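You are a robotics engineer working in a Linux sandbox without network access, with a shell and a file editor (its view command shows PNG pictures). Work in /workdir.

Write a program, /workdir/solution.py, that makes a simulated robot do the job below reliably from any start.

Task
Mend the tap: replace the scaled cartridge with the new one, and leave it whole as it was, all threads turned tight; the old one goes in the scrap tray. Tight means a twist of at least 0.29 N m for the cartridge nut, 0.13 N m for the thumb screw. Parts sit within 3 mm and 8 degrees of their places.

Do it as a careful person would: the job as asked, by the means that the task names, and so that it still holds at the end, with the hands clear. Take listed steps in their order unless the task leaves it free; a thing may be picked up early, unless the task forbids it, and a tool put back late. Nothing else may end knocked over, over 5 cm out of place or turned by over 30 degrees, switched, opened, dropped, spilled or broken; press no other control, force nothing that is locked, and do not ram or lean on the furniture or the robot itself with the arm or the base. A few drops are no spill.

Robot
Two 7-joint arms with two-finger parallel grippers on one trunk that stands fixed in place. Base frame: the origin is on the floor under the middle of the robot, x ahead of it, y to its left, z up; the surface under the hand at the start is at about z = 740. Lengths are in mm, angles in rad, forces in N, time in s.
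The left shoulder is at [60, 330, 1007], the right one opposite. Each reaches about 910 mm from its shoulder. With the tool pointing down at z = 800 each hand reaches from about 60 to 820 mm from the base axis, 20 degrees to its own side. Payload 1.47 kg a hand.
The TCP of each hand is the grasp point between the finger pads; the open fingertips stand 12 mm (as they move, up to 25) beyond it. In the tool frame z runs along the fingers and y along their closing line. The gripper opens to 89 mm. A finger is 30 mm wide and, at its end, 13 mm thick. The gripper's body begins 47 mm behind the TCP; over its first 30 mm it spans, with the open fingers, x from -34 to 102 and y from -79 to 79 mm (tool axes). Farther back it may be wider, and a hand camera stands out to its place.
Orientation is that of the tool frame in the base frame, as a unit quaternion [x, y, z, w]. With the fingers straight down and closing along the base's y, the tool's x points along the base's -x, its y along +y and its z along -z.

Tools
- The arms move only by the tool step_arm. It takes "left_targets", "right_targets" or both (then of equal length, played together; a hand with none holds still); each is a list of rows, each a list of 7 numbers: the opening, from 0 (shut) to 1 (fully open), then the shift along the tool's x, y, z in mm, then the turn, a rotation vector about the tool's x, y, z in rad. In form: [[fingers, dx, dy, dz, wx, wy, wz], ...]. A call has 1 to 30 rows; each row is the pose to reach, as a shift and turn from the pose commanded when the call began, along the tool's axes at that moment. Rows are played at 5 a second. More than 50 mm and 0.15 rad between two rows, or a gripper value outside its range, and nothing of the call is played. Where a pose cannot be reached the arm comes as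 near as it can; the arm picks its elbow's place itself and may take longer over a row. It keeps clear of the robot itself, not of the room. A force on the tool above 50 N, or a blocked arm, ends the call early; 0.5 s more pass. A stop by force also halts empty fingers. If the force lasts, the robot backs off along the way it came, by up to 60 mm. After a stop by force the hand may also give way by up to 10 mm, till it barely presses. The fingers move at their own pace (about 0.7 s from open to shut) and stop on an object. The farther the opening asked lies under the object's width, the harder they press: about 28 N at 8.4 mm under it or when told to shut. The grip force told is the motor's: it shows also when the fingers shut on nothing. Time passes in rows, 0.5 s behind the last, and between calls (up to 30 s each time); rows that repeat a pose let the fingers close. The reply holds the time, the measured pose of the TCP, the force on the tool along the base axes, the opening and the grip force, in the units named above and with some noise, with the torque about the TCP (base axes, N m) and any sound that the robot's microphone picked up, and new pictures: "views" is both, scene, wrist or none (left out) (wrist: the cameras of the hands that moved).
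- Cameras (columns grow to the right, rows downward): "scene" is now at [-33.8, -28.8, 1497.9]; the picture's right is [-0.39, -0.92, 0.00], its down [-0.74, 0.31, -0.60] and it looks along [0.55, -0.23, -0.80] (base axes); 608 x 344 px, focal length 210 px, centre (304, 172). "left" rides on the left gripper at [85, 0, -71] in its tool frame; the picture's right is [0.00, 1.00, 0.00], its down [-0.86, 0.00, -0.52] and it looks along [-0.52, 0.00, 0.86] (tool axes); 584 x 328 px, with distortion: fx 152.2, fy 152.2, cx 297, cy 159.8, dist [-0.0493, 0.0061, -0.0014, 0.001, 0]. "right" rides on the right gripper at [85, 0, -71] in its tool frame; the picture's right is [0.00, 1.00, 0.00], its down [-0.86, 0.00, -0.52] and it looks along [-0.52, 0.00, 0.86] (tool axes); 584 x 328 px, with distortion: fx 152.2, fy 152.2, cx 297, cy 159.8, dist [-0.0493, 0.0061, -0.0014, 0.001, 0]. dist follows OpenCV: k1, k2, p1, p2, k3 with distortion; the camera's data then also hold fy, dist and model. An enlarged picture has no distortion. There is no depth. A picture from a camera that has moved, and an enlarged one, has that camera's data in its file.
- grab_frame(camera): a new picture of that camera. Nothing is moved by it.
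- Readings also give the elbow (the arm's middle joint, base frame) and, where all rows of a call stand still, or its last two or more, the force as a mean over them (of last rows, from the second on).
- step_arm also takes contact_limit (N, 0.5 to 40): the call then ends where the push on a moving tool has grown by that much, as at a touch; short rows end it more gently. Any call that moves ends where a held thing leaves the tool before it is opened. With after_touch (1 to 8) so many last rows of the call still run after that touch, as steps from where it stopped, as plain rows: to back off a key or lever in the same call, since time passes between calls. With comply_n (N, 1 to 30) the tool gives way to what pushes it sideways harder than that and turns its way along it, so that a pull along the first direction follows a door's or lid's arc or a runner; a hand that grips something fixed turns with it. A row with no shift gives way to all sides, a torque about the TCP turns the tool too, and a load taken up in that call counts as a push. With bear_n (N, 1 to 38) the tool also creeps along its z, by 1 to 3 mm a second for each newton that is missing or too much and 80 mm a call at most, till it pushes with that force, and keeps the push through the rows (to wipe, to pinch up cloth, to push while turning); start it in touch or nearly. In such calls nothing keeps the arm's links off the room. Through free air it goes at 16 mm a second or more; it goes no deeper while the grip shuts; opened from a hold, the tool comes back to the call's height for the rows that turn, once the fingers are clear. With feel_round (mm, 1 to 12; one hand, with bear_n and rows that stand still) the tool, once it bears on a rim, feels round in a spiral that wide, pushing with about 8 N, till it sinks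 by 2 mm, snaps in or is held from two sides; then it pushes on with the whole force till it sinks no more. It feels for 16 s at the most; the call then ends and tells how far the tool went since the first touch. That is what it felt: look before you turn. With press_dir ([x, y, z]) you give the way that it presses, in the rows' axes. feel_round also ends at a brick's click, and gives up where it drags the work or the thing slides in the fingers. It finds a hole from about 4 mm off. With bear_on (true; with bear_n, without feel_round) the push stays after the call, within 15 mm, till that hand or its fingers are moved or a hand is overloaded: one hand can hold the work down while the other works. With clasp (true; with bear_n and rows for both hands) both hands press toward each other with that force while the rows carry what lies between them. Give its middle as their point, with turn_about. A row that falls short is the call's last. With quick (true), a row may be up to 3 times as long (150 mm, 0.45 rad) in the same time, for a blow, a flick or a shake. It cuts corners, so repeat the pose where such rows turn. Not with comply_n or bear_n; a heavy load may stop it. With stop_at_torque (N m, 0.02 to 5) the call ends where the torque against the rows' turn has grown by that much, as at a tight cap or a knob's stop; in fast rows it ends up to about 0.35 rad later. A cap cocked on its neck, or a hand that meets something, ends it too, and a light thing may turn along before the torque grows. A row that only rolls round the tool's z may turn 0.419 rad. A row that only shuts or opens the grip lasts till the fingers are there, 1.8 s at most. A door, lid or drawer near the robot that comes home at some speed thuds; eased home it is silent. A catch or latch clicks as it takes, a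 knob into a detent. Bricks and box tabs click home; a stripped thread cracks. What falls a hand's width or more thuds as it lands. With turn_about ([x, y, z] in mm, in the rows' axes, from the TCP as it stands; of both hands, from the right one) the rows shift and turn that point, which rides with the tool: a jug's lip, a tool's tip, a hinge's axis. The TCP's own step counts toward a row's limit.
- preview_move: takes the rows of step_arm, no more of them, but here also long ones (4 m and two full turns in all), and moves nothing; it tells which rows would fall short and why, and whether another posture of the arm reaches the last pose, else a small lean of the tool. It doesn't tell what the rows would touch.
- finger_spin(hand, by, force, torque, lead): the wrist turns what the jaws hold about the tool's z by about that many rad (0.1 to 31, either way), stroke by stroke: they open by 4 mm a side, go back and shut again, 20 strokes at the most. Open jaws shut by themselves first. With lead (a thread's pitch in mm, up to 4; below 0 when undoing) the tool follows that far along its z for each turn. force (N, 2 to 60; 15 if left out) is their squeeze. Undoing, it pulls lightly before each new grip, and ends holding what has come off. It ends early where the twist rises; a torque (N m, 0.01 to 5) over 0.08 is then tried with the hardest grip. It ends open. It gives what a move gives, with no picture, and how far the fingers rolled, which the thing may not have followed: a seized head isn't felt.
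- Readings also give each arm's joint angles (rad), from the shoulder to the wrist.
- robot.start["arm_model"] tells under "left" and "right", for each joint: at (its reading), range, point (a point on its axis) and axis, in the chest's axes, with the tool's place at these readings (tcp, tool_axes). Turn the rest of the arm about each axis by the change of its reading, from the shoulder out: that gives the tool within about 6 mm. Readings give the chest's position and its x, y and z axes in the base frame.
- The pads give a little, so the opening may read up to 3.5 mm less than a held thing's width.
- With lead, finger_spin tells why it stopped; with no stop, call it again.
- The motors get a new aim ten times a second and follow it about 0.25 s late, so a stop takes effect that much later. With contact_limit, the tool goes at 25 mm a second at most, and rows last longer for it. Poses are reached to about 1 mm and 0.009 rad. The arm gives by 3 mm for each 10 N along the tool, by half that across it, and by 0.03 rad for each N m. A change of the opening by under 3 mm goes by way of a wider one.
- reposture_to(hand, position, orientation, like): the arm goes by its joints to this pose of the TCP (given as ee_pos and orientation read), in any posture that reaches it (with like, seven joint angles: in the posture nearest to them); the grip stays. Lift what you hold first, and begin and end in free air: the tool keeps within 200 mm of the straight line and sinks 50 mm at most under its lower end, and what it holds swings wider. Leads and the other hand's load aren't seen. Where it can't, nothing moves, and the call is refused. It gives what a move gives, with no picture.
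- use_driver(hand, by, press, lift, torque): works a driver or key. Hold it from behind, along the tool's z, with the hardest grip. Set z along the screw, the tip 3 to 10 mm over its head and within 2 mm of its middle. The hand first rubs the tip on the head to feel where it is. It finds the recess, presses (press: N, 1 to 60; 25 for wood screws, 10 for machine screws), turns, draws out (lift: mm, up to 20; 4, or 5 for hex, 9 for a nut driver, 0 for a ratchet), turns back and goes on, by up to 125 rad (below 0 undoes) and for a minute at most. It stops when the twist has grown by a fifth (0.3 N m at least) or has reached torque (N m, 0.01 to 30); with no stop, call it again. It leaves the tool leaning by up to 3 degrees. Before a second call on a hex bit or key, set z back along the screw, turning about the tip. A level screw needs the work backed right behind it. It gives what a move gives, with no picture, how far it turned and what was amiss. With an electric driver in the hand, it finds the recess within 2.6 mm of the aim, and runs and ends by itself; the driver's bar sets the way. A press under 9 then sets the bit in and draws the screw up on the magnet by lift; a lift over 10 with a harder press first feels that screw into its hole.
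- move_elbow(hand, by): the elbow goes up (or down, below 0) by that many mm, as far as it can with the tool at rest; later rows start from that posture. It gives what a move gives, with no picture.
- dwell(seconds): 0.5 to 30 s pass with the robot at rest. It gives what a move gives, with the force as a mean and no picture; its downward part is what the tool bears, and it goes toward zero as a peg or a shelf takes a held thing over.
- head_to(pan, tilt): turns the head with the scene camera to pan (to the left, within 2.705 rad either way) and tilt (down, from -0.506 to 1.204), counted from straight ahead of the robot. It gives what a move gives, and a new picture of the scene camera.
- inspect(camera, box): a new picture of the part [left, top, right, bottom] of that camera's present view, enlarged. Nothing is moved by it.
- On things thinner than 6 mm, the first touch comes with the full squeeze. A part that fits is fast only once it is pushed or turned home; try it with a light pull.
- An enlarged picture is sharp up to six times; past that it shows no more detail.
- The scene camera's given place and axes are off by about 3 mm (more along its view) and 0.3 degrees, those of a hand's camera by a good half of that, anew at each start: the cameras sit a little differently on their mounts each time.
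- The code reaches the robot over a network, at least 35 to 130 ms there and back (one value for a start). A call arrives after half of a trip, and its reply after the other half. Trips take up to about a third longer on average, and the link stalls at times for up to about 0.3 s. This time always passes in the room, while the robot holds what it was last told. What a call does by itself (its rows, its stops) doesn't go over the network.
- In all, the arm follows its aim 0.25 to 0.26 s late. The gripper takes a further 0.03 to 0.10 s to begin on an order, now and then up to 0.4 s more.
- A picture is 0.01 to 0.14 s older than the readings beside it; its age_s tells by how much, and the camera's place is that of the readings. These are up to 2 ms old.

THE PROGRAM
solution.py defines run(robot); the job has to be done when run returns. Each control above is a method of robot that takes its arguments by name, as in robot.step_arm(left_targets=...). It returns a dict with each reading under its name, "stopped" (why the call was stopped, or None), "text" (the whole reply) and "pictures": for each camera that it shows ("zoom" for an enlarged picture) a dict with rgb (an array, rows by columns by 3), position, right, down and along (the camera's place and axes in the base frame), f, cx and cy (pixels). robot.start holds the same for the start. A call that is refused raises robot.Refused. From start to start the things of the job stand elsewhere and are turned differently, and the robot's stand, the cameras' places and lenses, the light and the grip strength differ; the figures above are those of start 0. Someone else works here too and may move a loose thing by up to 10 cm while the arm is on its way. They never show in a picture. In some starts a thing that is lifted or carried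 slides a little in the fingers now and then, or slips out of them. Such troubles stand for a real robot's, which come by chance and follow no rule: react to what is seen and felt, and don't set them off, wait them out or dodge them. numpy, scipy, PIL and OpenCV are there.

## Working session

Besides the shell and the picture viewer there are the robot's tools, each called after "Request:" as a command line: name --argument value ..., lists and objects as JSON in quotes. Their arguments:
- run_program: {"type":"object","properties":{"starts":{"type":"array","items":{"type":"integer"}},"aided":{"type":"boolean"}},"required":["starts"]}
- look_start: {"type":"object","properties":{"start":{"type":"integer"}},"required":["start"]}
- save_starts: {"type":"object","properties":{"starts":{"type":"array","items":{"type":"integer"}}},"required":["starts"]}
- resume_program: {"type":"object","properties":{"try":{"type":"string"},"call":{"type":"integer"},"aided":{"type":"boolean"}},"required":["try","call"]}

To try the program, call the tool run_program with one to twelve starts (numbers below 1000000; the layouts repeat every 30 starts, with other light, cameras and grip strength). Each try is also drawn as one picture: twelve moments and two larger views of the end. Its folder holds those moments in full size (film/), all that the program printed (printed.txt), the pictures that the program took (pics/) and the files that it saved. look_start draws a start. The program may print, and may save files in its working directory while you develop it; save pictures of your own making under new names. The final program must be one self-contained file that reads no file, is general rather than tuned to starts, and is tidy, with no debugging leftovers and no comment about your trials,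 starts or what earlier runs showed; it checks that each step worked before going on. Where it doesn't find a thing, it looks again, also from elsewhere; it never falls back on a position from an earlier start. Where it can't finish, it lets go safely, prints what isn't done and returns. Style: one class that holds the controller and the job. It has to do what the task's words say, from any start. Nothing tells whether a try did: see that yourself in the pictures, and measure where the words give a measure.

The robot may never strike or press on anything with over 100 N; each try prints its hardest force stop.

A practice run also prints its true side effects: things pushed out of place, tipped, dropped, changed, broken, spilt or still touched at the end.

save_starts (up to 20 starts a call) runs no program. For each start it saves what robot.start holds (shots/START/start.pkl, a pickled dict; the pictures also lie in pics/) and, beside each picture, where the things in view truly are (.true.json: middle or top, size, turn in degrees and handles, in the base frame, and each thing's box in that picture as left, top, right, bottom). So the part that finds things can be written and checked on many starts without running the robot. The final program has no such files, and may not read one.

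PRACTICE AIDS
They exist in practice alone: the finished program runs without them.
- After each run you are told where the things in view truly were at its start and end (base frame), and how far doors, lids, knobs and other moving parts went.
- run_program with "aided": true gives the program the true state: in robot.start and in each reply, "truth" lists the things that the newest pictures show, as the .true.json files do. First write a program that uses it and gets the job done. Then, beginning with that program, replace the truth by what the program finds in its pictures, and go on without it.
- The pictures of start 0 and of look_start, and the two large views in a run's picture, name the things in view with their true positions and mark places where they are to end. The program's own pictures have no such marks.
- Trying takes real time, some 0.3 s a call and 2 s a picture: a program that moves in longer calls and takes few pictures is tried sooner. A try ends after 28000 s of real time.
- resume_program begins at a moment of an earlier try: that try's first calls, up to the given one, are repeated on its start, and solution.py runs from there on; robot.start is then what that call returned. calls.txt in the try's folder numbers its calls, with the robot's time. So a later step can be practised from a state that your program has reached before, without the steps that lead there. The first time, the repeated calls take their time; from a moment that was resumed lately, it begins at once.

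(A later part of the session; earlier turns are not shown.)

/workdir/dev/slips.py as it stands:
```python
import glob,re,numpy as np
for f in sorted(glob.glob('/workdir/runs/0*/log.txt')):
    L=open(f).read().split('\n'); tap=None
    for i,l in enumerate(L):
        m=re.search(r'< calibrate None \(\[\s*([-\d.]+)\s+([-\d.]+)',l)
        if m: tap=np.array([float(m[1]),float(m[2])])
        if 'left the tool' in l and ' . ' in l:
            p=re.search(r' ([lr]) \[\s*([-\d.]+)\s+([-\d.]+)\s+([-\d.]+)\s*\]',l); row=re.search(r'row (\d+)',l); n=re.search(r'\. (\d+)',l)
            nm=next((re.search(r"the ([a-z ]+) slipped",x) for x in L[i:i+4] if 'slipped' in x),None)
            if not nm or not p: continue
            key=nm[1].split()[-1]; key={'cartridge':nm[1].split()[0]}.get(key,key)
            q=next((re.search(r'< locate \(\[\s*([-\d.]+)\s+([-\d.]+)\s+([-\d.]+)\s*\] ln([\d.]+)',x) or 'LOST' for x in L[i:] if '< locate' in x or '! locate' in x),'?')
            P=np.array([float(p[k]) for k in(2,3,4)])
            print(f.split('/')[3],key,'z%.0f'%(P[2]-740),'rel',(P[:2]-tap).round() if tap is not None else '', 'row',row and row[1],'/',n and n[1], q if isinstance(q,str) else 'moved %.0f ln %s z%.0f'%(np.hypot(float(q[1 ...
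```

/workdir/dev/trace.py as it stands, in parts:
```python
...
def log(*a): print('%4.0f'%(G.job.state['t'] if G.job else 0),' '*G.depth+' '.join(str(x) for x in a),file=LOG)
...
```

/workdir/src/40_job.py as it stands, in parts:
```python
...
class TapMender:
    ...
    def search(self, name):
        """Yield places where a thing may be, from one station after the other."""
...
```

Request:
run_program --starts '[109,110,111,112,113,114,115,116,117,118,119,120]' --aided true

```text
start 109: the program ran to its end; ended at 1184 s after 608 calls; force stops 0; side effects: mt nut on the floor; picture: runs/035_start109/film.png
truly, at the start (base frame, mm): new cartridge middle [626.0, 467.0, 773.0], turned 70.0 degrees; tap lever middle [513.0, 100.0, 873.0], turned -90.0 degrees; cover dome middle [547.0, 100.0, 846.0], turned -90.0 degrees; thumb screw middle [547.0, 100.0, 881.0], turned -90.0 degrees; scrap top [578.0, -108.0, 744.0], turned -96.0 degrees; tap kit board middle [434.0, 330.0, 754.0], turned -89.0 degrees; mixer tap middle [512.0, 100.0, 790.0], turned -90.0 degrees
truly, at the end (base frame, mm): new cartridge middle [626.0, 467.0, 773.0], turned 70.0 degrees; tap lever middle [408.0, -41.0, 747.0], turned -81.0 degrees; cover dome middle [382.0, 40.0, 758.0], turned -79.0 degrees; scaled cartridge middle [546.0, 100.0, 848.0], turned -90.0 degrees; scrap top [578.0, -108.0, 744.0], turned -96.0 degrees; clip pack middle [462.0, 690.0, 749.0], turned -86.0 degrees; tap kit board middle [434.0, 330.0, 754.0], turned -89.0 degrees; beaded copper tee middle [393.0, -834.0, 769.0], turned -90.0 degrees
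truly, parts that move: brown site box right inner wall turns from 90 (shut) to 0 (open) degrees: 0 at the start, 0 to 0 on the way, 0 at the end; brown site box right wall top turns from 90 (shut) to 0 (open) degrees: 0 at the start, 0 to 0 on the way, 0 at the end; brown site box right back ear turns from 90 (shut) to 0 (open) degrees: 0 at the start, 0 to 0 on the way, 0 at the end; brown site box right lid wing turns from 90 (shut) to 0 (open) degrees: 0 at the start, 0 to 0 on the way, 0 at the end; brown site box right outer wall turns from 90 (shut) to 0 (open) degrees: 0 at the start, 0 to 0 on the way, 0 at the end
Trying to take off the thumb screw: the thumb screw slipped out of the fingers.
Trying to take off the cartridge nut: the cartridge nut slipped out of the fingers.
Trying to take off the cartridge nut: the cartridge nut slipped out of the fingers.
Trying to take off the cartridge nut: the cartridge nut was not found.
Trying to take off the cartridge nut: the cartridge nut was not found.
Trying to take off the cartridge nut: the cartridge nut was not found.
Trying to take off the cartridge nut: the cartridge nut was not found.
Trying to take off the cartridge nut: the cartridge nut was not found.
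Trying to take off the cartridge nut: the cartridge nut was not found.
Trying to take off the cartridge nut: the cartridge nut was not found.
Trying to take off the cartridge nut: the cartridge nut was not found.
Trying to take off the cartridge nut: the cartridge nut was not found.
Trying to take off the cartridge nut: the cartridge nut was not found.
Not done: take off the cartridge nut; put the old cartridge in the scrap tray; fit the new cartridge; fit the cartridge nut; fit the cover dome; fit the lever; fasten the lever with the thumb screw.
t 1184 cpu 269 pics 289

start 110: the program ran to its end; ended at 1715 s after 881 calls; force stops 0; side effects: mt dome is still touched; picture: runs/035_start110/film.png
truly, at the start (base frame, mm): new cartridge middle [415.0, 33.0, 764.0], turned 0.0 degrees; tap lever middle [413.0, -50.0, 873.0], turned -90.0 degrees; cover dome middle [447.0, -50.0, 846.0], turned -90.0 degrees; thumb screw middle [447.0, -50.0, 881.0], turned -90.0 degrees; scrap top [464.0, -306.0, 744.0], turned -107.0 degrees; mixer tap middle [412.0, -50.0, 790.0], turned -90.0 degrees; scrap tray middle [464.0, -306.0, 755.0], turned -107.0 degrees; tap kit board middle [325.0, 183.0, 754.0], turned -87.0 degrees; tap leaflet middle [656.0, -90.0, 873.0], turned -93.0 degrees
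truly, at the end (base frame, mm): new cartridge middle [446.0, -50.0, 848.0], turned -89.0 degrees; tap lever middle [265.0, -146.0, 747.0], turned -80.0 degrees; cartridge nut middle [447.0, -49.0, 843.0], turned -106.0 degrees; cover dome middle [181.0, -246.0, 753.0], turned 0.0 degrees; thumb screw middle [291.0, 109.0, 769.0], turned -10.0 degrees; scaled cartridge middle [465.0, -313.0, 761.0], turned 62.0 degrees; scrap top [467.0, -319.0, 744.0], turned -106.0 degrees; clip pack middle [362.0, 540.0, 749.0], turned -86.0 degrees; brown site box right inner wall middle [354.0, 649.0, 741.0], turned to 0.0 degrees (shut 90.0, open 0.0); brown site box right wall top middle [354.0, 678.0, 741.0], turned to 0.0 degrees (shut 90.0, open 0.0); olive pack middle [472.0, 540.0, 749.0], turned -86.0 degrees; brown site box right front ear middle [272.0, 712.0, 741.0], turned to -0.0 degrees (shut 90.0, open 0.0); brown site box right outer wall middle [354.0, 707.0, 741.0], turned to 0.0 degrees (shut 90.0, open 0.0); brown site box right back ear middle [435.0, 712.0, 741.0], turned to 0.0 degrees (shut 90.0, open 0.0)
truly, parts that move: brown site box right inner wall turns from 90 (shut) to 0 (open) degrees: 0 at the start, 0 to 0 on the way, 0 at the end; brown site box right wall top turns from 90 (shut) to 0 (open) degrees: 0 at the start, 0 to 0 on the way, 0 at the end; brown site box right front ear turns from 90 (shut) to 0 (open) degrees: -0 at the start, -0 to -0 on the way, -0 at the end; brown site box right outer wall turns from 90 (shut) to 0 (open) degrees: 0 at the start, 0 to 0 on the way, 0 at the end; brown site box right back ear turns from 90 (shut) to 0 (open) degrees: 0 at the start, 0 to 0 on the way, 0 at the end
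Trying to check the new cartridge: the new cartridge slipped out of the fingers.
Trying to take off the cartridge nut: the cartridge nut slipped out of the fingers.
Trying to put the old cartridge in the scrap tray: the old cartridge slipped out of the fingers.
Trying to put the old cartridge in the scrap tray: the fingers did not close on the old cartridge.
Trying to fit the cover dome: the cover dome slipped out of the fingers.
Trying to fit the cover dome: the cover dome was not found.
Trying to fit the cover dome: the cover dome was not found.
Trying to fit the cover dome: the cover dome was not found.
Trying to fit the cover dome: the cover dome was not found.
Trying to fit the cover dome: the cover dome was not found.
Trying to fit the cover dome: the fingers had no room at the cover dome.
Trying to fit the cover dome: the cover dome was not found.
Trying to fit the cover dome: the cover dome was not found.
Trying to fit the cover dome: the cover dome was not found.
Trying to fit the cover dome: the fingers had no room at the cover dome.
Trying to fit the cover dome: the cover dome was not found.
Not done: fit the cover dome; fit the lever; fasten the lever with the thumb screw.
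t 1715 cpu 538 pics 417

start 111: the program ran to its end; ended at 1094 s after 555 calls; force stops 0; side effects: none; picture: runs/035_start111/film.png
truly, at the start (base frame, mm): new cartridge middle [464.0, 352.0, 773.0], turned -15.0 degrees; tap lever middle [463.0, 0.0, 873.0], turned -90.0 degrees; cover dome middle [497.0, 0.0, 846.0], turned -90.0 degrees; thumb screw middle [497.0, 0.0, 881.0], turned -90.0 degrees; scrap top [513.0, -173.0, 744.0], turned -113.0 degrees; mixer tap middle [462.0, 0.0, 790.0], turned -90.0 degrees; scrap tray middle [513.0, -173.0, 755.0], turned -113.0 degrees; tap kit board middle [388.0, 226.0, 754.0], turned -91.0 degrees
truly, at the end (base frame, mm): new cartridge middle [495.0, 0.0, 848.0], turned -92.0 degrees; tap lever middle [463.0, 0.0, 873.0], turned -92.0 degrees; cover dome middle [497.0, 0.0, 846.0], turned 56.0 degrees; thumb screw middle [497.0, 0.0, 881.0], turned 96.0 degrees; scaled cartridge middle [513.0, -170.0, 777.0], turned -87.0 degrees; scrap top [513.0, -173.0, 744.0], turned -113.0 degrees; clip pack middle [412.0, 590.0, 749.0], turned -86.0 degrees; brown site box right inner wall middle [404.0, 699.0, 741.0], turned to 0.0 degrees (shut 90.0, open 0.0); brown site box right wall top middle [404.0, 728.0, 741.0], turned to 0.0 degrees (shut 90.0, open 0.0); olive pack middle [522.0, 590.0, 749.0], turned -86.0 degrees; brown site box right front ear middle [323.0, 762.0, 741.0], turned to -0.0 degrees (shut 90.0, open 0.0); brown site box right outer wall middle [404.0, 757.0, 741.0], turned to 0.0 degrees (shut 90.0, open 0.0)
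truly, parts that move: brown site box right inner wall turns from 90 (shut) to 0 (open) degrees: 0 at the start, 0 to 0 on the way, 0 at the end; brown site box right wall top turns from 90 (shut) to 0 (open) degrees: 0 at the start, 0 to 0 on the way, 0 at the end; brown site box right front ear turns from 90 (shut) to 0 (open) degrees: -0 at the start, -0 to -0 on the way, -0 at the end; brown site box right outer wall turns from 90 (shut) to 0 (open) degrees: 0 at the start, 0 to 0 on the way, 0 at the end; brown site box right back ear turns from 90 (shut) to 0 (open) degrees: 0 at the start, 0 to 0 on the way, 0 at the end; brown site box right lid wing turns from 90 (shut) to 0 (open) degrees: 0 at the start, 0 to 0 on the way, 0 at the end
Trying to take off the cartridge nut: the cartridge nut slipped out of the fingers.
Trying to fit the new cartridge: the new cartridge slipped out of the fingers.
Trying to fit the cover dome: the cover dome slipped out of the fingers.
The tap is mended.
t 1094 cpu 159 pics 144

start 112: the program ran to its end; ended at 929 s after 456 calls; force stops 0; side effects: none; picture: runs/035_start112/film.png
truly, at the start (base frame, mm): new cartridge middle [466.0, 87.0, 787.0], turned 119.0 degrees; tap lever middle [513.0, -100.0, 873.0], turned -90.0 degrees; cover dome middle [547.0, -100.0, 846.0], turned -90.0 degrees; thumb screw middle [547.0, -100.0, 881.0], turned -90.0 degrees; scrap top [607.0, -336.0, 744.0], turned -102.0 degrees; mixer tap middle [512.0, -100.0, 790.0], turned -90.0 degrees; tap kit board middle [514.0, 183.0, 754.0], turned -109.0 degrees; scrap tray middle [607.0, -336.0, 755.0], turned -102.0 degrees
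truly, at the end (base frame, mm): new cartridge middle [546.0, -100.0, 848.0], turned -91.0 degrees; tap lever middle [513.0, -100.0, 873.0], turned -88.0 degrees; cover dome middle [547.0, -100.0, 846.0], turned -91.0 degrees; thumb screw middle [547.0, -100.0, 881.0], turned 94.0 degrees; scaled cartridge middle [610.0, -337.0, 777.0], turned -86.0 degrees; scrap top [607.0, -336.0, 744.0], turned -102.0 degrees; brown site box right front ear middle [372.0, 662.0, 741.0], turned to -0.0 degrees (shut 90.0, open 0.0); clip pack middle [462.0, 490.0, 749.0], turned -86.0 degrees; brown site box right inner wall middle [454.0, 599.0, 741.0], turned to 0.0 degrees (shut 90.0, open 0.0); brown site box right wall top middle [454.0, 628.0, 741.0], turned to 0.0 degrees (shut 90.0, open 0.0); brown site box right outer wall middle [454.0, 657.0, 741.0], turned to 0.0 degrees (shut 90.0, open 0.0); brown site box front wall middle [371.0, 780.0, 741.0], turned to 0.0 degrees (shut 90.0, open 0.0); brown site box right back ear middle [535.0, 662.0, 741.0], turned to 0.0 degrees (shut 90.0, open 0.0); olive pack middle [572.0, 490.0, 749.0], turned -86.0 degrees
truly, parts that move: brown site box right front ear turns from 90 (shut) to 0 (open) degrees: -0 at the start, -0 to -0 on the way, -0 at the end; brown site box right inner wall turns from 90 (shut) to 0 (open) degrees: 0 at the start, 0 to 0 on the way, 0 at the end; brown site box right wall top turns from 90 (shut) to 0 (open) degrees: 0 at the start, 0 to 0 on the way, 0 at the end; brown site box right outer wall turns from 90 (shut) to 0 (open) degrees: 0 at the start, 0 to 0 on the way, 0 at the end; brown site box front wall turns from 90 (shut) to 0 (open) degrees: 0 at the start, 0 to 0 on the way, 0 at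 the end; brown site box right back ear turns from 90 (shut) to 0 (open) degrees: 0 at the start, 0 to 0 on the way, 0 at the end
Trying to take off the lever: the lever slipped out of the fingers.
Trying to fit the cartridge nut: the cartridge nut slipped out of the fingers.
Trying to fit the lever: the fingers had no room at the lever.
The tap is mended.
t 929 cpu 166 pics 102

start 113: the program ran to its end; ended at 1698 s after 842 calls; force stops 0; side effects: none; picture: runs/035_start113/film.png
truly, at the start (base frame, mm): new cartridge middle [436.0, 253.0, 773.0], turned -140.0 degrees; tap lever middle [513.0, -100.0, 873.0], turned -90.0 degrees; cover dome middle [547.0, -100.0, 846.0], turned -90.0 degrees; thumb screw middle [547.0, -100.0, 881.0], turned -90.0 degrees; scrap top [567.0, -293.0, 744.0], turned -84.0 degrees; mixer tap middle [512.0, -100.0, 790.0], turned -90.0 degrees; scrap tray middle [567.0, -293.0, 755.0], turned -84.0 degrees; tap kit board middle [442.0, 120.0, 754.0], turned -99.0 degrees
truly, at the end (base frame, mm): new cartridge middle [545.0, -99.0, 848.0], turned -89.0 degrees; tap lever middle [512.0, -100.0, 873.0], turned -89.0 degrees; cover dome middle [547.0, -99.0, 846.0], turned -120.0 degrees; thumb screw middle [547.0, -99.0, 881.0], turned 152.0 degrees; scaled cartridge middle [568.0, -291.0, 777.0], turned -80.0 degrees; scrap top [567.0, -293.0, 744.0], turned -84.0 degrees; brown site box right front ear middle [372.0, 662.0, 741.0], turned to -0.0 degrees (shut 90.0, open 0.0); clip pack middle [462.0, 490.0, 749.0], turned -86.0 degrees; brown site box right inner wall middle [454.0, 599.0, 741.0], turned to 0.0 degrees (shut 90.0, open 0.0); brown site box right wall top middle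 [454.0, 628.0, 741.0], turned to 0.0 degrees (shut 90.0, open 0.0); brown site box right outer wall middle [454.0, 657.0, 741.0], turned to 0.0 degrees (shut 90.0, open 0.0); brown site box front wall middle [371.0, 780.0, 741.0], turned to 0.0 degrees (shut 90.0, open 0.0); brown site box right back ear middle [535.0, 662.0, 741.0], turned to 0.0 degrees (shut 90.0, open 0.0); olive pack middle [572.0, 492.0, 749.0], turned -83.0 degrees
truly, parts that move: brown site box right front ear turns from 90 (shut) to 0 (open) degrees: -0 at the start, -0 to -0 on the way, -0 at the end; brown site box right inner wall turns from 90 (shut) to 0 (open) degrees: 0 at the start, 0 to 0 on the way, 0 at the end; brown site box right wall top turns from 90 (shut) to 0 (open) degrees: 0 at the start, 0 to 0 on the way, 0 at the end; brown site box right outer wall turns from 90 (shut) to 0 (open) degrees: 0 at the start, 0 to 0 on the way, 0 at the end; brown site box front wall turns from 90 (shut) to 0 (open) degrees: 0 at the start, 0 to 0 on the way, 0 at the end; brown site box right back ear turns from 90 (shut) to 0 (open) degrees: 0 at the start, 0 to 0 on the way, 0 at the end; brown site box right lid wing turns from 90 (shut) to 0 (open) degrees: 0 at the start, 0 to 0 on the way, 0 at the end; brown site box lid turns from 90 (shut) to 0 (open) degrees: -0 at the start, -0 to -0 on the way, -0 at the end
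Trying to take off the lever: the lever slipped out of the fingers.
Trying to take off the cartridge nut: the cartridge nut slipped out of the fingers.
Trying to take off the cartridge nut: the cartridge nut slipped out of the fingers.
Trying to take off the cartridge nut: the cartridge nut slipped out of the fingers.
Trying to fit the new cartridge: the new cartridge slipped out of the fingers.
Trying to fit the cover dome: the cover dome slipped out of the fingers.
Trying to fit the cover dome: the fingers had no room at the cover dome.
Trying to fit the cover dome: the cover dome slipped out of the fingers.
Trying to fasten the lever with the thumb screw: the thumb screw slipped out of the fingers.
The tap is mended.
t 1698 cpu 402 pics 266

start 114: the program ran to its end; ended at 1165 s after 573 calls; force stops 0; side effects: none; picture: runs/035_start114/film.png
truly, at the start (base frame, mm): new cartridge middle [547.0, 148.0, 757.0], turned 12.0 degrees; tap lever middle [463.0, 50.0, 873.0], turned -90.0 degrees; cover dome middle [497.0, 50.0, 846.0], turned -90.0 degrees; thumb screw middle [497.0, 50.0, 881.0], turned -90.0 degrees; scrap top [531.0, -145.0, 744.0], turned -58.0 degrees; scrap tray middle [531.0, -145.0, 755.0], turned -58.0 degrees; mixer tap middle [462.0, 50.0, 790.0], turned -90.0 degrees; tap kit board middle [474.0, 298.0, 754.0], turned -76.0 degrees
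truly, at the end (base frame, mm): new cartridge middle [496.0, 50.0, 848.0], turned -88.0 degrees; tap lever middle [463.0, 49.0, 873.0], turned -88.0 degrees; cover dome middle [497.0, 50.0, 846.0], turned 99.0 degrees; thumb screw middle [497.0, 50.0, 881.0], turned -83.0 degrees; scaled cartridge middle [529.0, -145.0, 777.0], turned -86.0 degrees; scrap top [531.0, -145.0, 744.0], turned -58.0 degrees; clip pack middle [412.0, 640.0, 749.0], turned -86.0 degrees; brown site box right inner wall middle [404.0, 749.0, 741.0], turned to 0.0 degrees (shut 90.0, open 0.0); olive pack middle [522.0, 640.0, 749.0], turned -86.0 degrees; brown site box right wall top middle [404.0, 778.0, 741.0], turned to 0.0 degrees (shut 90.0, open 0.0); brown site box right front ear middle [322.0, 812.0, 741.0], turned to -0.0 degrees (shut 90.0, open 0.0)
truly, parts that move: brown site box right inner wall turns from 90 (shut) to 0 (open) degrees: 0 at the start, 0 to 0 on the way, 0 at the end; brown site box right wall top turns from 90 (shut) to 0 (open) degrees: 0 at the start, 0 to 0 on the way, 0 at the end; brown site box right front ear turns from 90 (shut) to 0 (open) degrees: -0 at the start, -0 to -0 on the way, -0 at the end
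Trying to check the new cartridge: the new cartridge slipped out of the fingers.
Trying to take off the thumb screw: the thumb screw slipped out of the fingers.
Trying to take off the lever: the lever slipped out of the fingers.
Trying to take off the lever: the fingers had no room at the lever.
Trying to take off the cover dome: the cover dome slipped out of the fingers.
Trying to take off the cover dome: the cover dome slipped out of the fingers.
The tap is mended.
t 1165 cpu 240 pics 150

start 115: the program ran to its end; ended at 944 s after 465 calls; force stops 0; side effects: none; picture: runs/035_start115/film.png
truly, at the start (base frame, mm): new cartridge middle [404.0, 153.0, 787.0], turned -43.0 degrees; tap lever middle [413.0, -50.0, 873.0], turned -90.0 degrees; cover dome middle [447.0, -50.0, 846.0], turned -90.0 degrees; thumb screw middle [447.0, -50.0, 881.0], turned -90.0 degrees; scrap top [459.0, -266.0, 744.0], turned -78.0 degrees; tap kit board middle [392.0, 202.0, 754.0], turned -95.0 degrees; mixer tap middle [412.0, -50.0, 790.0], turned -90.0 degrees; tap leaflet middle [659.0, -68.0, 873.0], turned -86.0 degrees; scrap tray middle [459.0, -266.0, 755.0], turned -78.0 degrees
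truly, at the end (base frame, mm): new cartridge middle [446.0, -49.0, 848.0], turned -92.0 degrees; tap lever middle [413.0, -49.0, 873.0], turned -92.0 degrees; cover dome middle [447.0, -50.0, 846.0], turned -90.0 degrees; thumb screw middle [447.0, -50.0, 881.0], turned 116.0 degrees; scaled cartridge middle [460.0, -273.0, 760.0], turned -50.0 degrees; scrap top [460.0, -273.0, 744.0], turned -80.0 degrees; clip pack middle [362.0, 540.0, 749.0], turned -86.0 degrees; brown site box right inner wall middle [354.0, 649.0, 741.0], turned to 0.0 degrees (shut 90.0, open 0.0); brown site box right wall top middle [354.0, 678.0, 741.0], turned to 0.0 degrees (shut 90.0, open 0.0); olive pack middle [472.0, 540.0, 749.0], turned -86.0 degrees; brown site box right front ear middle [272.0, 712.0, 741.0], turned to -0.0 degrees (shut 90.0, open 0.0); brown site box right outer wall middle [354.0, 707.0, 741.0], turned to 0.0 degrees (shut 90.0, open 0.0); brown site box right back ear middle [435.0, 712.0, 741.0], turned to 0.0 degrees (shut 90.0, open 0.0)
truly, parts that move: brown site box right inner wall turns from 90 (shut) to 0 (open) degrees: 0 at the start, 0 to 0 on the way, 0 at the end; brown site box right wall top turns from 90 (shut) to 0 (open) degrees: 0 at the start, 0 to 0 on the way, 0 at the end; brown site box right front ear turns from 90 (shut) to 0 (open) degrees: -0 at the start, -0 to -0 on the way, -0 at the end; brown site box right outer wall turns from 90 (shut) to 0 (open) degrees: 0 at the start, 0 to 0 on the way, 0 at the end; brown site box right back ear turns from 90 (shut) to 0 (open) degrees: 0 at the start, 0 to 0 on the way, 0 at the end; brown site box right lid wing turns from 90 (shut) to 0 (open) degrees: 0 at the start, 0 to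 0 on the way, 0 at the end
Trying to take off the lever: the lever slipped out of the fingers.
Trying to take off the cartridge nut: the cartridge nut slipped out of the fingers.
Trying to take off the cartridge nut: the cartridge nut slipped out of the fingers.
Trying to put the old cartridge in the scrap tray: the old cartridge slipped out of the fingers.
The tap is mended.
t 944 cpu 186 pics 116

start 116: the program ran to its end; ended at 1122 s after 651 calls; force stops 0; side effects: mt nut on the floor; picture: runs/035_start116/film.png
truly, at the start (base frame, mm): new cartridge middle [536.0, 302.0, 773.0], turned 115.0 degrees; tap lever middle [413.0, 0.0, 873.0], turned -90.0 degrees; cover dome middle [447.0, 0.0, 846.0], turned -90.0 degrees; thumb screw middle [447.0, 0.0, 881.0], turned -90.0 degrees; scrap top [461.0, -163.0, 744.0], turned -101.0 degrees; scrap tray middle [461.0, -163.0, 755.0], turned -101.0 degrees; mixer tap middle [412.0, 0.0, 790.0], turned -90.0 degrees; tap leaflet middle [691.0, 1.0, 873.0], turned -88.0 degrees; tap kit board middle [393.0, 283.0, 754.0], turned -84.0 degrees
truly, at the end (base frame, mm): new cartridge middle [446.0, 1.0, 848.0], turned -90.0 degrees; tap lever middle [309.0, -133.0, 747.0], turned -96.0 degrees; cover dome middle [297.0, 92.0, 758.0], turned -83.0 degrees; thumb screw middle [363.0, 208.0, 769.0], turned 18.0 degrees; scaled cartridge middle [460.0, -164.0, 777.0], turned -85.0 degrees; scrap top [461.0, -163.0, 744.0], turned -101.0 degrees; clip pack middle [362.0, 590.0, 749.0], turned -86.0 degrees; brown site box right inner wall middle [354.0, 699.0, 741.0], turned to 0.0 degrees (shut 90.0, open 0.0); olive pack middle [472.0, 590.0, 749.0], turned -86.0 degrees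; brown site box right wall top middle [354.0, 728.0, 741.0], turned to 0.0 degrees (shut 90.0, open 0.0); brown site box right outer wall middle [354.0, 757.0, 741.0], turned to 0.0 degrees (shut 90.0, open 0.0); brown site box right front ear middle [272.0, 762.0, 741.0], turned to -0.0 degrees (shut 90.0, open 0.0); brown site box right back ear middle [435.0, 762.0, 741.0], turned to 0.0 degrees (shut 90.0, open 0.0)
truly, parts that move: brown site box right inner wall turns from 90 (shut) to 0 (open) degrees: 0 at the start, 0 to 0 on the way, 0 at the end; brown site box right wall top turns from 90 (shut) to 0 (open) degrees: 0 at the start, 0 to 0 on the way, 0 at the end; brown site box right front ear turns from 90 (shut) to 0 (open) degrees: -0 at the start, -0 to -0 on the way, -0 at the end; brown site box right outer wall turns from 90 (shut) to 0 (open) degrees: 0 at the start, 0 to 0 on the way, 0 at the end; brown site box right back ear turns from 90 (shut) to 0 (open) degrees: 0 at the start, 0 to 0 on the way, 0 at the end
Trying to take off the thumb screw: the thumb screw slipped out of the fingers.
Trying to take off the thumb screw: the fingers had no room at the thumb screw.
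Trying to fit the cartridge nut: the cartridge nut slipped out of the fingers.
Trying to fit the cartridge nut: the cartridge nut was not found.
Trying to fit the cartridge nut: the cartridge nut was not found.
Trying to fit the cartridge nut: the cartridge nut was not found.
Trying to fit the cartridge nut: the cartridge nut was not found.
Trying to fit the cartridge nut: the cartridge nut was not found.
Trying to fit the cartridge nut: the cartridge nut was not found.
Trying to fit the cartridge nut: the cartridge nut was not found.
Trying to fit the cartridge nut: the cartridge nut was not found.
Trying to fit the cartridge nut: the cartridge nut was not found.
Trying to fit the cartridge nut: the cartridge nut was not found.
Trying to fit the cartridge nut: the cartridge nut was not found.
Not done: fit the cartridge nut; fit the cover dome; fit the lever; fasten the lever with the thumb screw.
t 1122 cpu 261 pics 310

start 117: the program ran to its end; ended at 940 s after 499 calls; force stops 0; side effects: none; picture: runs/035_start117/film.png
truly, at the start (base frame, mm): new cartridge middle [520.0, 234.0, 787.0], turned -104.0 degrees; tap lever middle [513.0, -50.0, 873.0], turned -90.0 degrees; cover dome middle [547.0, -50.0, 846.0], turned -90.0 degrees; thumb screw middle [547.0, -50.0, 881.0], turned -90.0 degrees; scrap top [585.0, -226.0, 744.0], turned -96.0 degrees; tap kit board middle [512.0, 181.0, 754.0], turned -82.0 degrees; mixer tap middle [512.0, -50.0, 790.0], turned -90.0 degrees
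truly, at the end (base frame, mm): new cartridge middle [546.0, -50.0, 848.0], turned -91.0 degrees; tap lever middle [513.0, -50.0, 873.0], turned -91.0 degrees; cover dome middle [547.0, -49.0, 846.0], turned -176.0 degrees; thumb screw middle [547.0, -49.0, 881.0], turned -153.0 degrees; scaled cartridge middle [583.0, -228.0, 777.0], turned -94.0 degrees; scrap top [585.0, -226.0, 744.0], turned -96.0 degrees; clip pack middle [462.0, 540.0, 749.0], turned -86.0 degrees; brown site box right front ear middle [372.0, 712.0, 741.0], turned to -0.0 degrees (shut 90.0, open 0.0); brown site box right inner wall middle [454.0, 649.0, 741.0], turned to 0.0 degrees (shut 90.0, open 0.0); brown site box right wall top middle [454.0, 678.0, 741.0], turned to 0.0 degrees (shut 90.0, open 0.0); brown site box right outer wall middle [454.0, 707.0, 741.0], turned to 0.0 degrees (shut 90.0, open 0.0); olive pack middle [572.0, 540.0, 749.0], turned -86.0 degrees
truly, parts that move: brown site box right front ear turns from 90 (shut) to 0 (open) degrees: -0 at the start, -0 to -0 on the way, -0 at the end; brown site box right inner wall turns from 90 (shut) to 0 (open) degrees: 0 at the start, 0 to 0 on the way, 0 at the end; brown site box right wall top turns from 90 (shut) to 0 (open) degrees: 0 at the start, 0 to 0 on the way, 0 at the end; brown site box right outer wall turns from 90 (shut) to 0 (open) degrees: 0 at the start, 0 to 0 on the way, 0 at the end
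Trying to put the old cartridge in the scrap tray: the old cartridge slipped out of the fingers.
Trying to fit the new cartridge: the new cartridge slipped out of the fingers.
Trying to fit the cartridge nut: the cartridge nut slipped out of the fingers.
Trying to fit the cover dome: the cover dome slipped out of the fingers.
Trying to fasten the lever with the thumb screw: the thumb screw slipped out of the fingers.
The tap is mended.
t 940 cpu 129 pics 120

start 118: the program ran to its end; ended at 1554 s after 751 calls; force stops 0; side effects: none; picture: runs/035_start118/film.png
truly, at the start (base frame, mm): new cartridge middle [461.0, 379.0, 787.0], turned 18.0 degrees; tap lever middle [513.0, 100.0, 873.0], turned -90.0 degrees; cover dome middle [547.0, 100.0, 846.0], turned -90.0 degrees; thumb screw middle [547.0, 100.0, 881.0], turned -90.0 degrees; scrap top [583.0, -155.0, 744.0], turned -115.0 degrees; tap kit board middle [492.0, 340.0, 754.0], turned -98.0 degrees; mixer tap middle [512.0, 100.0, 790.0], turned -90.0 degrees
truly, at the end (base frame, mm): new cartridge middle [545.0, 100.0, 848.0], turned -88.0 degrees; tap lever middle [513.0, 99.0, 873.0], turned -88.0 degrees; cover dome middle [547.0, 100.0, 846.0], turned 94.0 degrees; thumb screw middle [547.0, 100.0, 881.0], turned 175.0 degrees; scaled cartridge middle [584.0, -156.0, 777.0], turned -81.0 degrees; scrap top [583.0, -155.0, 744.0], turned -115.0 degrees; clip pack middle [462.0, 690.0, 749.0], turned -86.0 degrees; beaded copper tee middle [393.0, -834.0, 769.0], turned -90.0 degrees
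truly, parts that move: brown site box right inner wall turns from 90 (shut) to 0 (open) degrees: 0 at the start, 0 to 0 on the way, 0 at the end
Trying to take off the thumb screw: the thumb screw slipped out of the fingers.
Trying to take off the thumb screw: the thumb screw did not go into its socket.
Trying to take off the lever: the lever slipped out of the fingers.
Trying to take off the lever: the fingers had no room at the lever.
Trying to take off the lever: the fingers had no room at the lever.
Trying to take off the lever: the fingers had no room at the lever.
Trying to take off the lever: the fingers had no room at the lever.
Trying to take off the lever: the fingers had no room at the lever.
Trying to take off the lever: the fingers had no room at the lever.
Trying to take off the lever: the fingers had no room at the lever.
Trying to take off the lever: the fingers had no room at the lever.
Trying to take off the lever: the fingers had no room at the lever.
Trying to take off the cover dome: the cover dome slipped out of the fingers.
Trying to take off the cartridge nut: the cartridge nut slipped out of the fingers.
Trying to put the old cartridge in the scrap tray: the old cartridge slipped out of the fingers.
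The tap is mended.
t 1554 cpu 369 pics 190

start 119: the program ran to its end; ended at 403 s after 170 calls; force stops 0; side effects: none; picture: runs/035_start119/film.png
truly, at the start (base frame, mm): new cartridge middle [461.0, 379.0, 787.0], turned 103.0 degrees; tap lever middle [413.0, 100.0, 873.0], turned -90.0 degrees; cover dome middle [447.0, 100.0, 846.0], turned -90.0 degrees; thumb screw middle [447.0, 100.0, 881.0], turned -90.0 degrees; scrap top [469.0, -125.0, 744.0], turned -59.0 degrees; mixer tap middle [412.0, 100.0, 790.0], turned -90.0 degrees; scrap tray middle [469.0, -125.0, 755.0], turned -59.0 degrees; tap leaflet middle [675.0, 148.0, 873.0], turned -91.0 degrees; tap kit board middle [426.0, 345.0, 754.0], turned -77.0 degrees
truly, at the end (base frame, mm): new cartridge middle [461.0, 379.0, 787.0], turned 108.0 degrees; tap lever middle [413.0, 100.0, 872.0], turned -90.0 degrees; cover dome middle [447.0, 100.0, 846.0], turned -90.0 degrees; thumb screw middle [480.0, 352.0, 765.0], turned 79.0 degrees; scrap top [469.0, -125.0, 744.0], turned -59.0 degrees; clip pack middle [362.0, 690.0, 749.0], turned -86.0 degrees; olive pack middle [472.0, 690.0, 749.0], turned -86.0 degrees; tap kit board middle [426.0, 345.0, 754.0], turned -77.0 degrees; beaded copper tee middle [293.0, -834.0, 769.0], turned -90.0 degrees; brown site box right inner wall middle [354.0, 799.0, 741.0], turned to 0.0 degrees (shut 90.0, open 0.0); beaded copper tee middle [376.0, -834.0, 769.0], turned -90.0 degrees
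truly, parts that move: brown site box right inner wall turns from 90 (shut) to 0 (open) degrees: 0 at the start, 0 to 0 on the way, 0 at the end
Trying to take off the thumb screw: the thumb screw slipped out of the fingers.
Trying to take off the thumb screw: the new cartridge slipped out of the fingers.
Trying to take off the thumb screw: the fingers had no room at the thumb screw.
Trying to take off the thumb screw: the fingers had no room at the thumb screw.
Trying to take off the thumb screw: the fingers had no room at the thumb screw.
Trying to take off the thumb screw: the fingers had no room at the thumb screw.
Trying to take off the thumb screw: the fingers had no room at the thumb screw.
Trying to take off the thumb screw: the fingers had no room at the thumb screw.
Trying to take off the thumb screw: the fingers had no room at the thumb screw.
Trying to take off the thumb screw: the fingers had no room at the thumb screw.
Trying to take off the thumb screw: the fingers had no room at the thumb screw.
Trying to take off the thumb screw: the fingers had no room at the thumb screw.
Not done: take off the thumb screw; take off the lever; take off the cover dome; take off the cartridge nut; put the old cartridge in the scrap tray; fit the new cartridge; fit the cartridge nut; fit the cover dome; fit the lever; fasten the lever with the thumb screw.
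t 403 cpu 143 pics 51

start 120: the program ran to its end; ended at 1131 s after 539 calls; force stops 0; side effects: none; picture: runs/035_start120/film.png
truly, at the start (base frame, mm): new cartridge middle [517.0, 55.0, 787.0], turned -41.0 degrees; tap lever middle [513.0, -100.0, 873.0], turned -90.0 degrees; cover dome middle [547.0, -100.0, 846.0], turned -90.0 degrees; thumb screw middle [547.0, -100.0, 881.0], turned -90.0 degrees; scrap top [562.0, -363.0, 744.0], turned -105.0 degrees; scrap tray middle [562.0, -363.0, 755.0], turned -105.0 degrees; tap kit board middle [527.0, 136.0, 754.0], turned -100.0 degrees; mixer tap middle [512.0, -100.0, 790.0], turned -90.0 degrees
truly, at the end (base frame, mm): new cartridge middle [546.0, -99.0, 848.0], turned -88.0 degrees; tap lever middle [513.0, -102.0, 873.0], turned -85.0 degrees; cover dome middle [547.0, -100.0, 846.0], turned 91.0 degrees; thumb screw middle [547.0, -100.0, 881.0], turned 114.0 degrees; scaled cartridge middle [560.0, -364.0, 761.0], turned 115.0 degrees; scrap top [562.0, -363.0, 744.0], turned -105.0 degrees; brown site box right front ear middle [372.0, 662.0, 741.0], turned to -0.0 degrees (shut 90.0, open 0.0); clip pack middle [462.0, 490.0, 749.0], turned -86.0 degrees; brown site box right inner wall middle [454.0, 599.0, 741.0], turned to 0.0 degrees (shut 90.0, open 0.0); brown site box right wall top middle [454.0, 628.0, 741.0], turned to 0.0 degrees (shut 90.0, open 0.0); brown site box right outer wall middle [454.0, 657.0, 741.0], turned to 0.0 degrees (shut 90.0, open 0.0); brown site box front wall middle [371.0, 780.0, 741.0], turned to 0.0 degrees (shut 90.0, open 0.0); brown site box right back ear middle [535.0, 662.0, 741.0], turned to 0.0 degrees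 (shut 90.0, open 0.0); olive pack middle [572.0, 490.0, 749.0], turned -86.0 degrees
truly, parts that move: brown site box right front ear turns from 90 (shut) to 0 (open) degrees: -0 at the start, -0 to -0 on the way, -0 at the end; brown site box right inner wall turns from 90 (shut) to 0 (open) degrees: 0 at the start, 0 to 0 on the way, 0 at the end; brown site box right wall top turns from 90 (shut) to 0 (open) degrees: 0 at the start, 0 to 0 on the way, 0 at the end; brown site box right outer wall turns from 90 (shut) to 0 (open) degrees: 0 at the start, 0 to 0 on the way, 0 at the end; brown site box front wall turns from 90 (shut) to 0 (open) degrees: 0 at the start, 0 to 0 on the way, 0 at the end; brown site box right back ear turns from 90 (shut) to 0 (open) degrees: 0 at the start, 0 to 0 on the way, 0 at the end
Trying to take off the lever: the lever slipped out of the fingers.
Trying to take off the lever: the fingers had no room at the lever.
Trying to take off the cartridge nut: the cartridge nut slipped out of the fingers.
Trying to put the old cartridge in the scrap tray: the old cartridge slipped out of the fingers.
Trying to put the old cartridge in the scrap tray: the fingers did not close on the old cartridge.
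Trying to fit the new cartridge: the new cartridge slipped out of the fingers.
Trying to fit the cover dome: the cover dome slipped out of the fingers.
The tap is mended.
t 1131 cpu 224 pics 124
```

```bash
cd /workdir; cat > dev/drops.py <<'E'
import glob,re,sys,numpy as np
for f in sorted(glob.glob(f'/workdir/runs/{sys.argv[1]}_*/log.txt')):
    for l in open(f):
        m=re.search(r'^\s*(\d+)\s+DROP (\w+) from \[([^\]]*)\] to \[([^\]]*)\] tilt (\d+) tap \[([^\]]*)\]',l)
        if m:
            a,b,t=(np.array(m[i].replace(',',' ').split(),float) for i in (3,4,6))
            print(f.split('/')[3][9:],m[1],m[2],(a-t).round().astype(int),'->',(b-t).round().astype(int),'tilt',m[5],'moved %d'%np.hypot(*(b-a)[:2]))
E
python3 dev/drops.py 035; python3 dev/slips.py | grep ^035
```

```text
109 336 nut [-165   46  124] -> [-197  118   20] tilt 151 moved 79
110 111 new [-32 118 118] -> [-29  82  24] tilt 73 moved 36
110 407 nut [-164   46   50] -> [-161   43   10] tilt 0 moved 4
110 482 old [   9 -204   59] -> [  73 -149   16] tilt 90 moved 84
110 799 dome [-30 -53 166] -> [-266 -200   12] tilt 90 moved 277
111 297 nut [-36  66 126] -> [  9 149  11] tilt 180 moved 94
111 657 new [-31 352  76] -> [ 17 346  17] tilt 90 moved 48
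111 881 dome [-58 -99  54] -> [-60 -98  18] tilt 0 moved 1
112 195 lever [-48  82 151] -> [-54 150   7] tilt 6 moved 67
112 499 nut [-82 -48 158] -> [-135  -17   11] tilt 180 moved 61
113 192 lever [-48 -83  87] -> [ -67 -111    7] tilt 6 moved 34
113 405 nut [ 4 84 56] -> [  0 133  11] tilt 180 moved 49
113 645 new [-102  324   83] -> [-50 401  17] tilt 90 moved 92
113 852 dome [-58 100 161] -> [ 5 56 42] tilt 90 moved 76
113 1256 screw [-153  155   66] -> [-164  191   26] tilt 180 moved 37
114 148 new [-105 -135   30] -> [ -99 -153   33] tilt 0 moved 19
114 252 screw [ -1  75 155] -> [ 56 127  12] tilt 180 moved 77
114 423 lever [-145   89   90] -> [-137   96   16] tilt 90 moved 10
114 611 dome [  1   0 161] -> [  0   0 107] tilt 0 moved 1
115 193 lever [-150  -91   23] -> [-184 -102    7] tilt 6 moved 35
115 400 nut [47 82 56] -> [40 64 22] tilt 34 moved 19
115 548 old [  0 -75 125] -> [ -12 -118   17] tilt 90 moved 44
116 168 screw [-66 158  77] -> [-52 157  15] tilt 120 moved 14
116 502 nut [-82 -47  58] -> [ -469 -1202  -717] tilt 90 moved 1217
117 331 old [ -2 -11 123] -> [ -2   0 107] tilt 0 moved 11
117 428 new [-18 220  82] -> [-24 269  46] tilt 0 moved 49
117 507 nut [-167  -60   14] -> [-171  -61   10] tilt 0 moved 4
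117 671 dome [-58 100  76] -> [-66 100  26] tilt 25 moved 8
117 806 screw [-63 155  36] -> [-63 154  28] tilt 0 moved 1
118 180 screw [-103  173   76] -> [-59 196  25] tilt 90 moved 49
118 476 lever [-46 -82 163] -> [ -45 -185   16] tilt 90 moved 103
118 971 dome [-146   54  166] -> [-118   48   18] tilt 0 moved 28
118 1074 nut [  0 -12 164] -> [  0   0 107] tilt 0 moved 12
118 1157 old [  36 -253   25] -> [  38 -258   37] tilt 0 moved 5
119 174 screw [-43 167  46] -> [ 33 252  24] tilt 90 moved 113
119 225 new [ 12 278  78] -> [ 14 279  46] tilt 0 moved 1
120 193 lever [-47 -82  55] -> [ -72 -108   11] tilt 25 moved 35
120 444 nut [  0   0 151] -> [  0   0 106] tilt 0 moved 0
120 525 old [ -1 -75  58] -> [  -2 -130   17] tilt 90 moved 55
120 721 new [  0  16 125] -> [-1 46 49] tilt 0 moved 29
120 923 dome [  0   0 124] -> [  1   4 123] tilt 12 moved 3
035_start109 screw z118 rel [-151.  158.] row 14 / 17 moved 66 ln 0.97 z15
035_start109 nut z123 rel [-170. -248.] row 28 / 30 LOST
035_start113 nut z91 rel [-13. 393.] row 21 / 23 moved 156 ln 3.14 z21
035_start113 nut z94 rel [ 13. 311.] row 11 / 24 moved 81 ln 0.00 z-0
035_start113 new z131 rel [-103.  322.] row 18 / 25 moved 76 ln 1.58 z17
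035_start113 dome z103 rel [-149.  120.] row 22 / 26 moved 54 ln 3.11 z35
035_start114 dome z158 rel [-13.   0.] row 5 / 8 moved 13 ln 0.00 z89
035_start115 nut z144 rel [ -3. 427.] row 20 / 24 moved 113 ln 0.52 z12
```

```bash
cd /workdir; wc -l src/*.py; cat dev/build.sh; cat dev/lg.sh
```

```text
  128 src/10_head.py
  185 src/20_shapes.py
  375 src/30_vision.py
 1179 src/40_job.py
 1867 total
#!/bin/bash
# build.sh [final | experiment files...]
cd /workdir
if [ "$1" = final ]; then cat src/*.py > solution.py; else cat src/*.py dev/trace.py "$@" > solution.py; fi
python3 -c "import ast;ast.parse(open('solution.py').read())" && wc -l solution.py
#!/bin/bash
# lg.sh run from to [grep -v pattern]
awk -v a=$2 -v b=$3 '$1>=a && $1<=b' /workdir/runs/$1/log.txt | sed -e 's/the force on the tool changed by as much as was asked.*/TOUCH/' -e "s/{'contact_limit': \([0-9.]*\)}/cl\1/" -e 's/stopped in row \([0-9]*\) ([a-z]* hand):/r\1/' -e 's/ tilt / t/' -e 's/ age 0//' -e 's/  */ /g' -e 's/\[ /[/g' -e "s/left hand out of reach, approached as far as the arm can/OOR/" | grep -v "${4:-^$}" | cut -c1-${W:-190}
```

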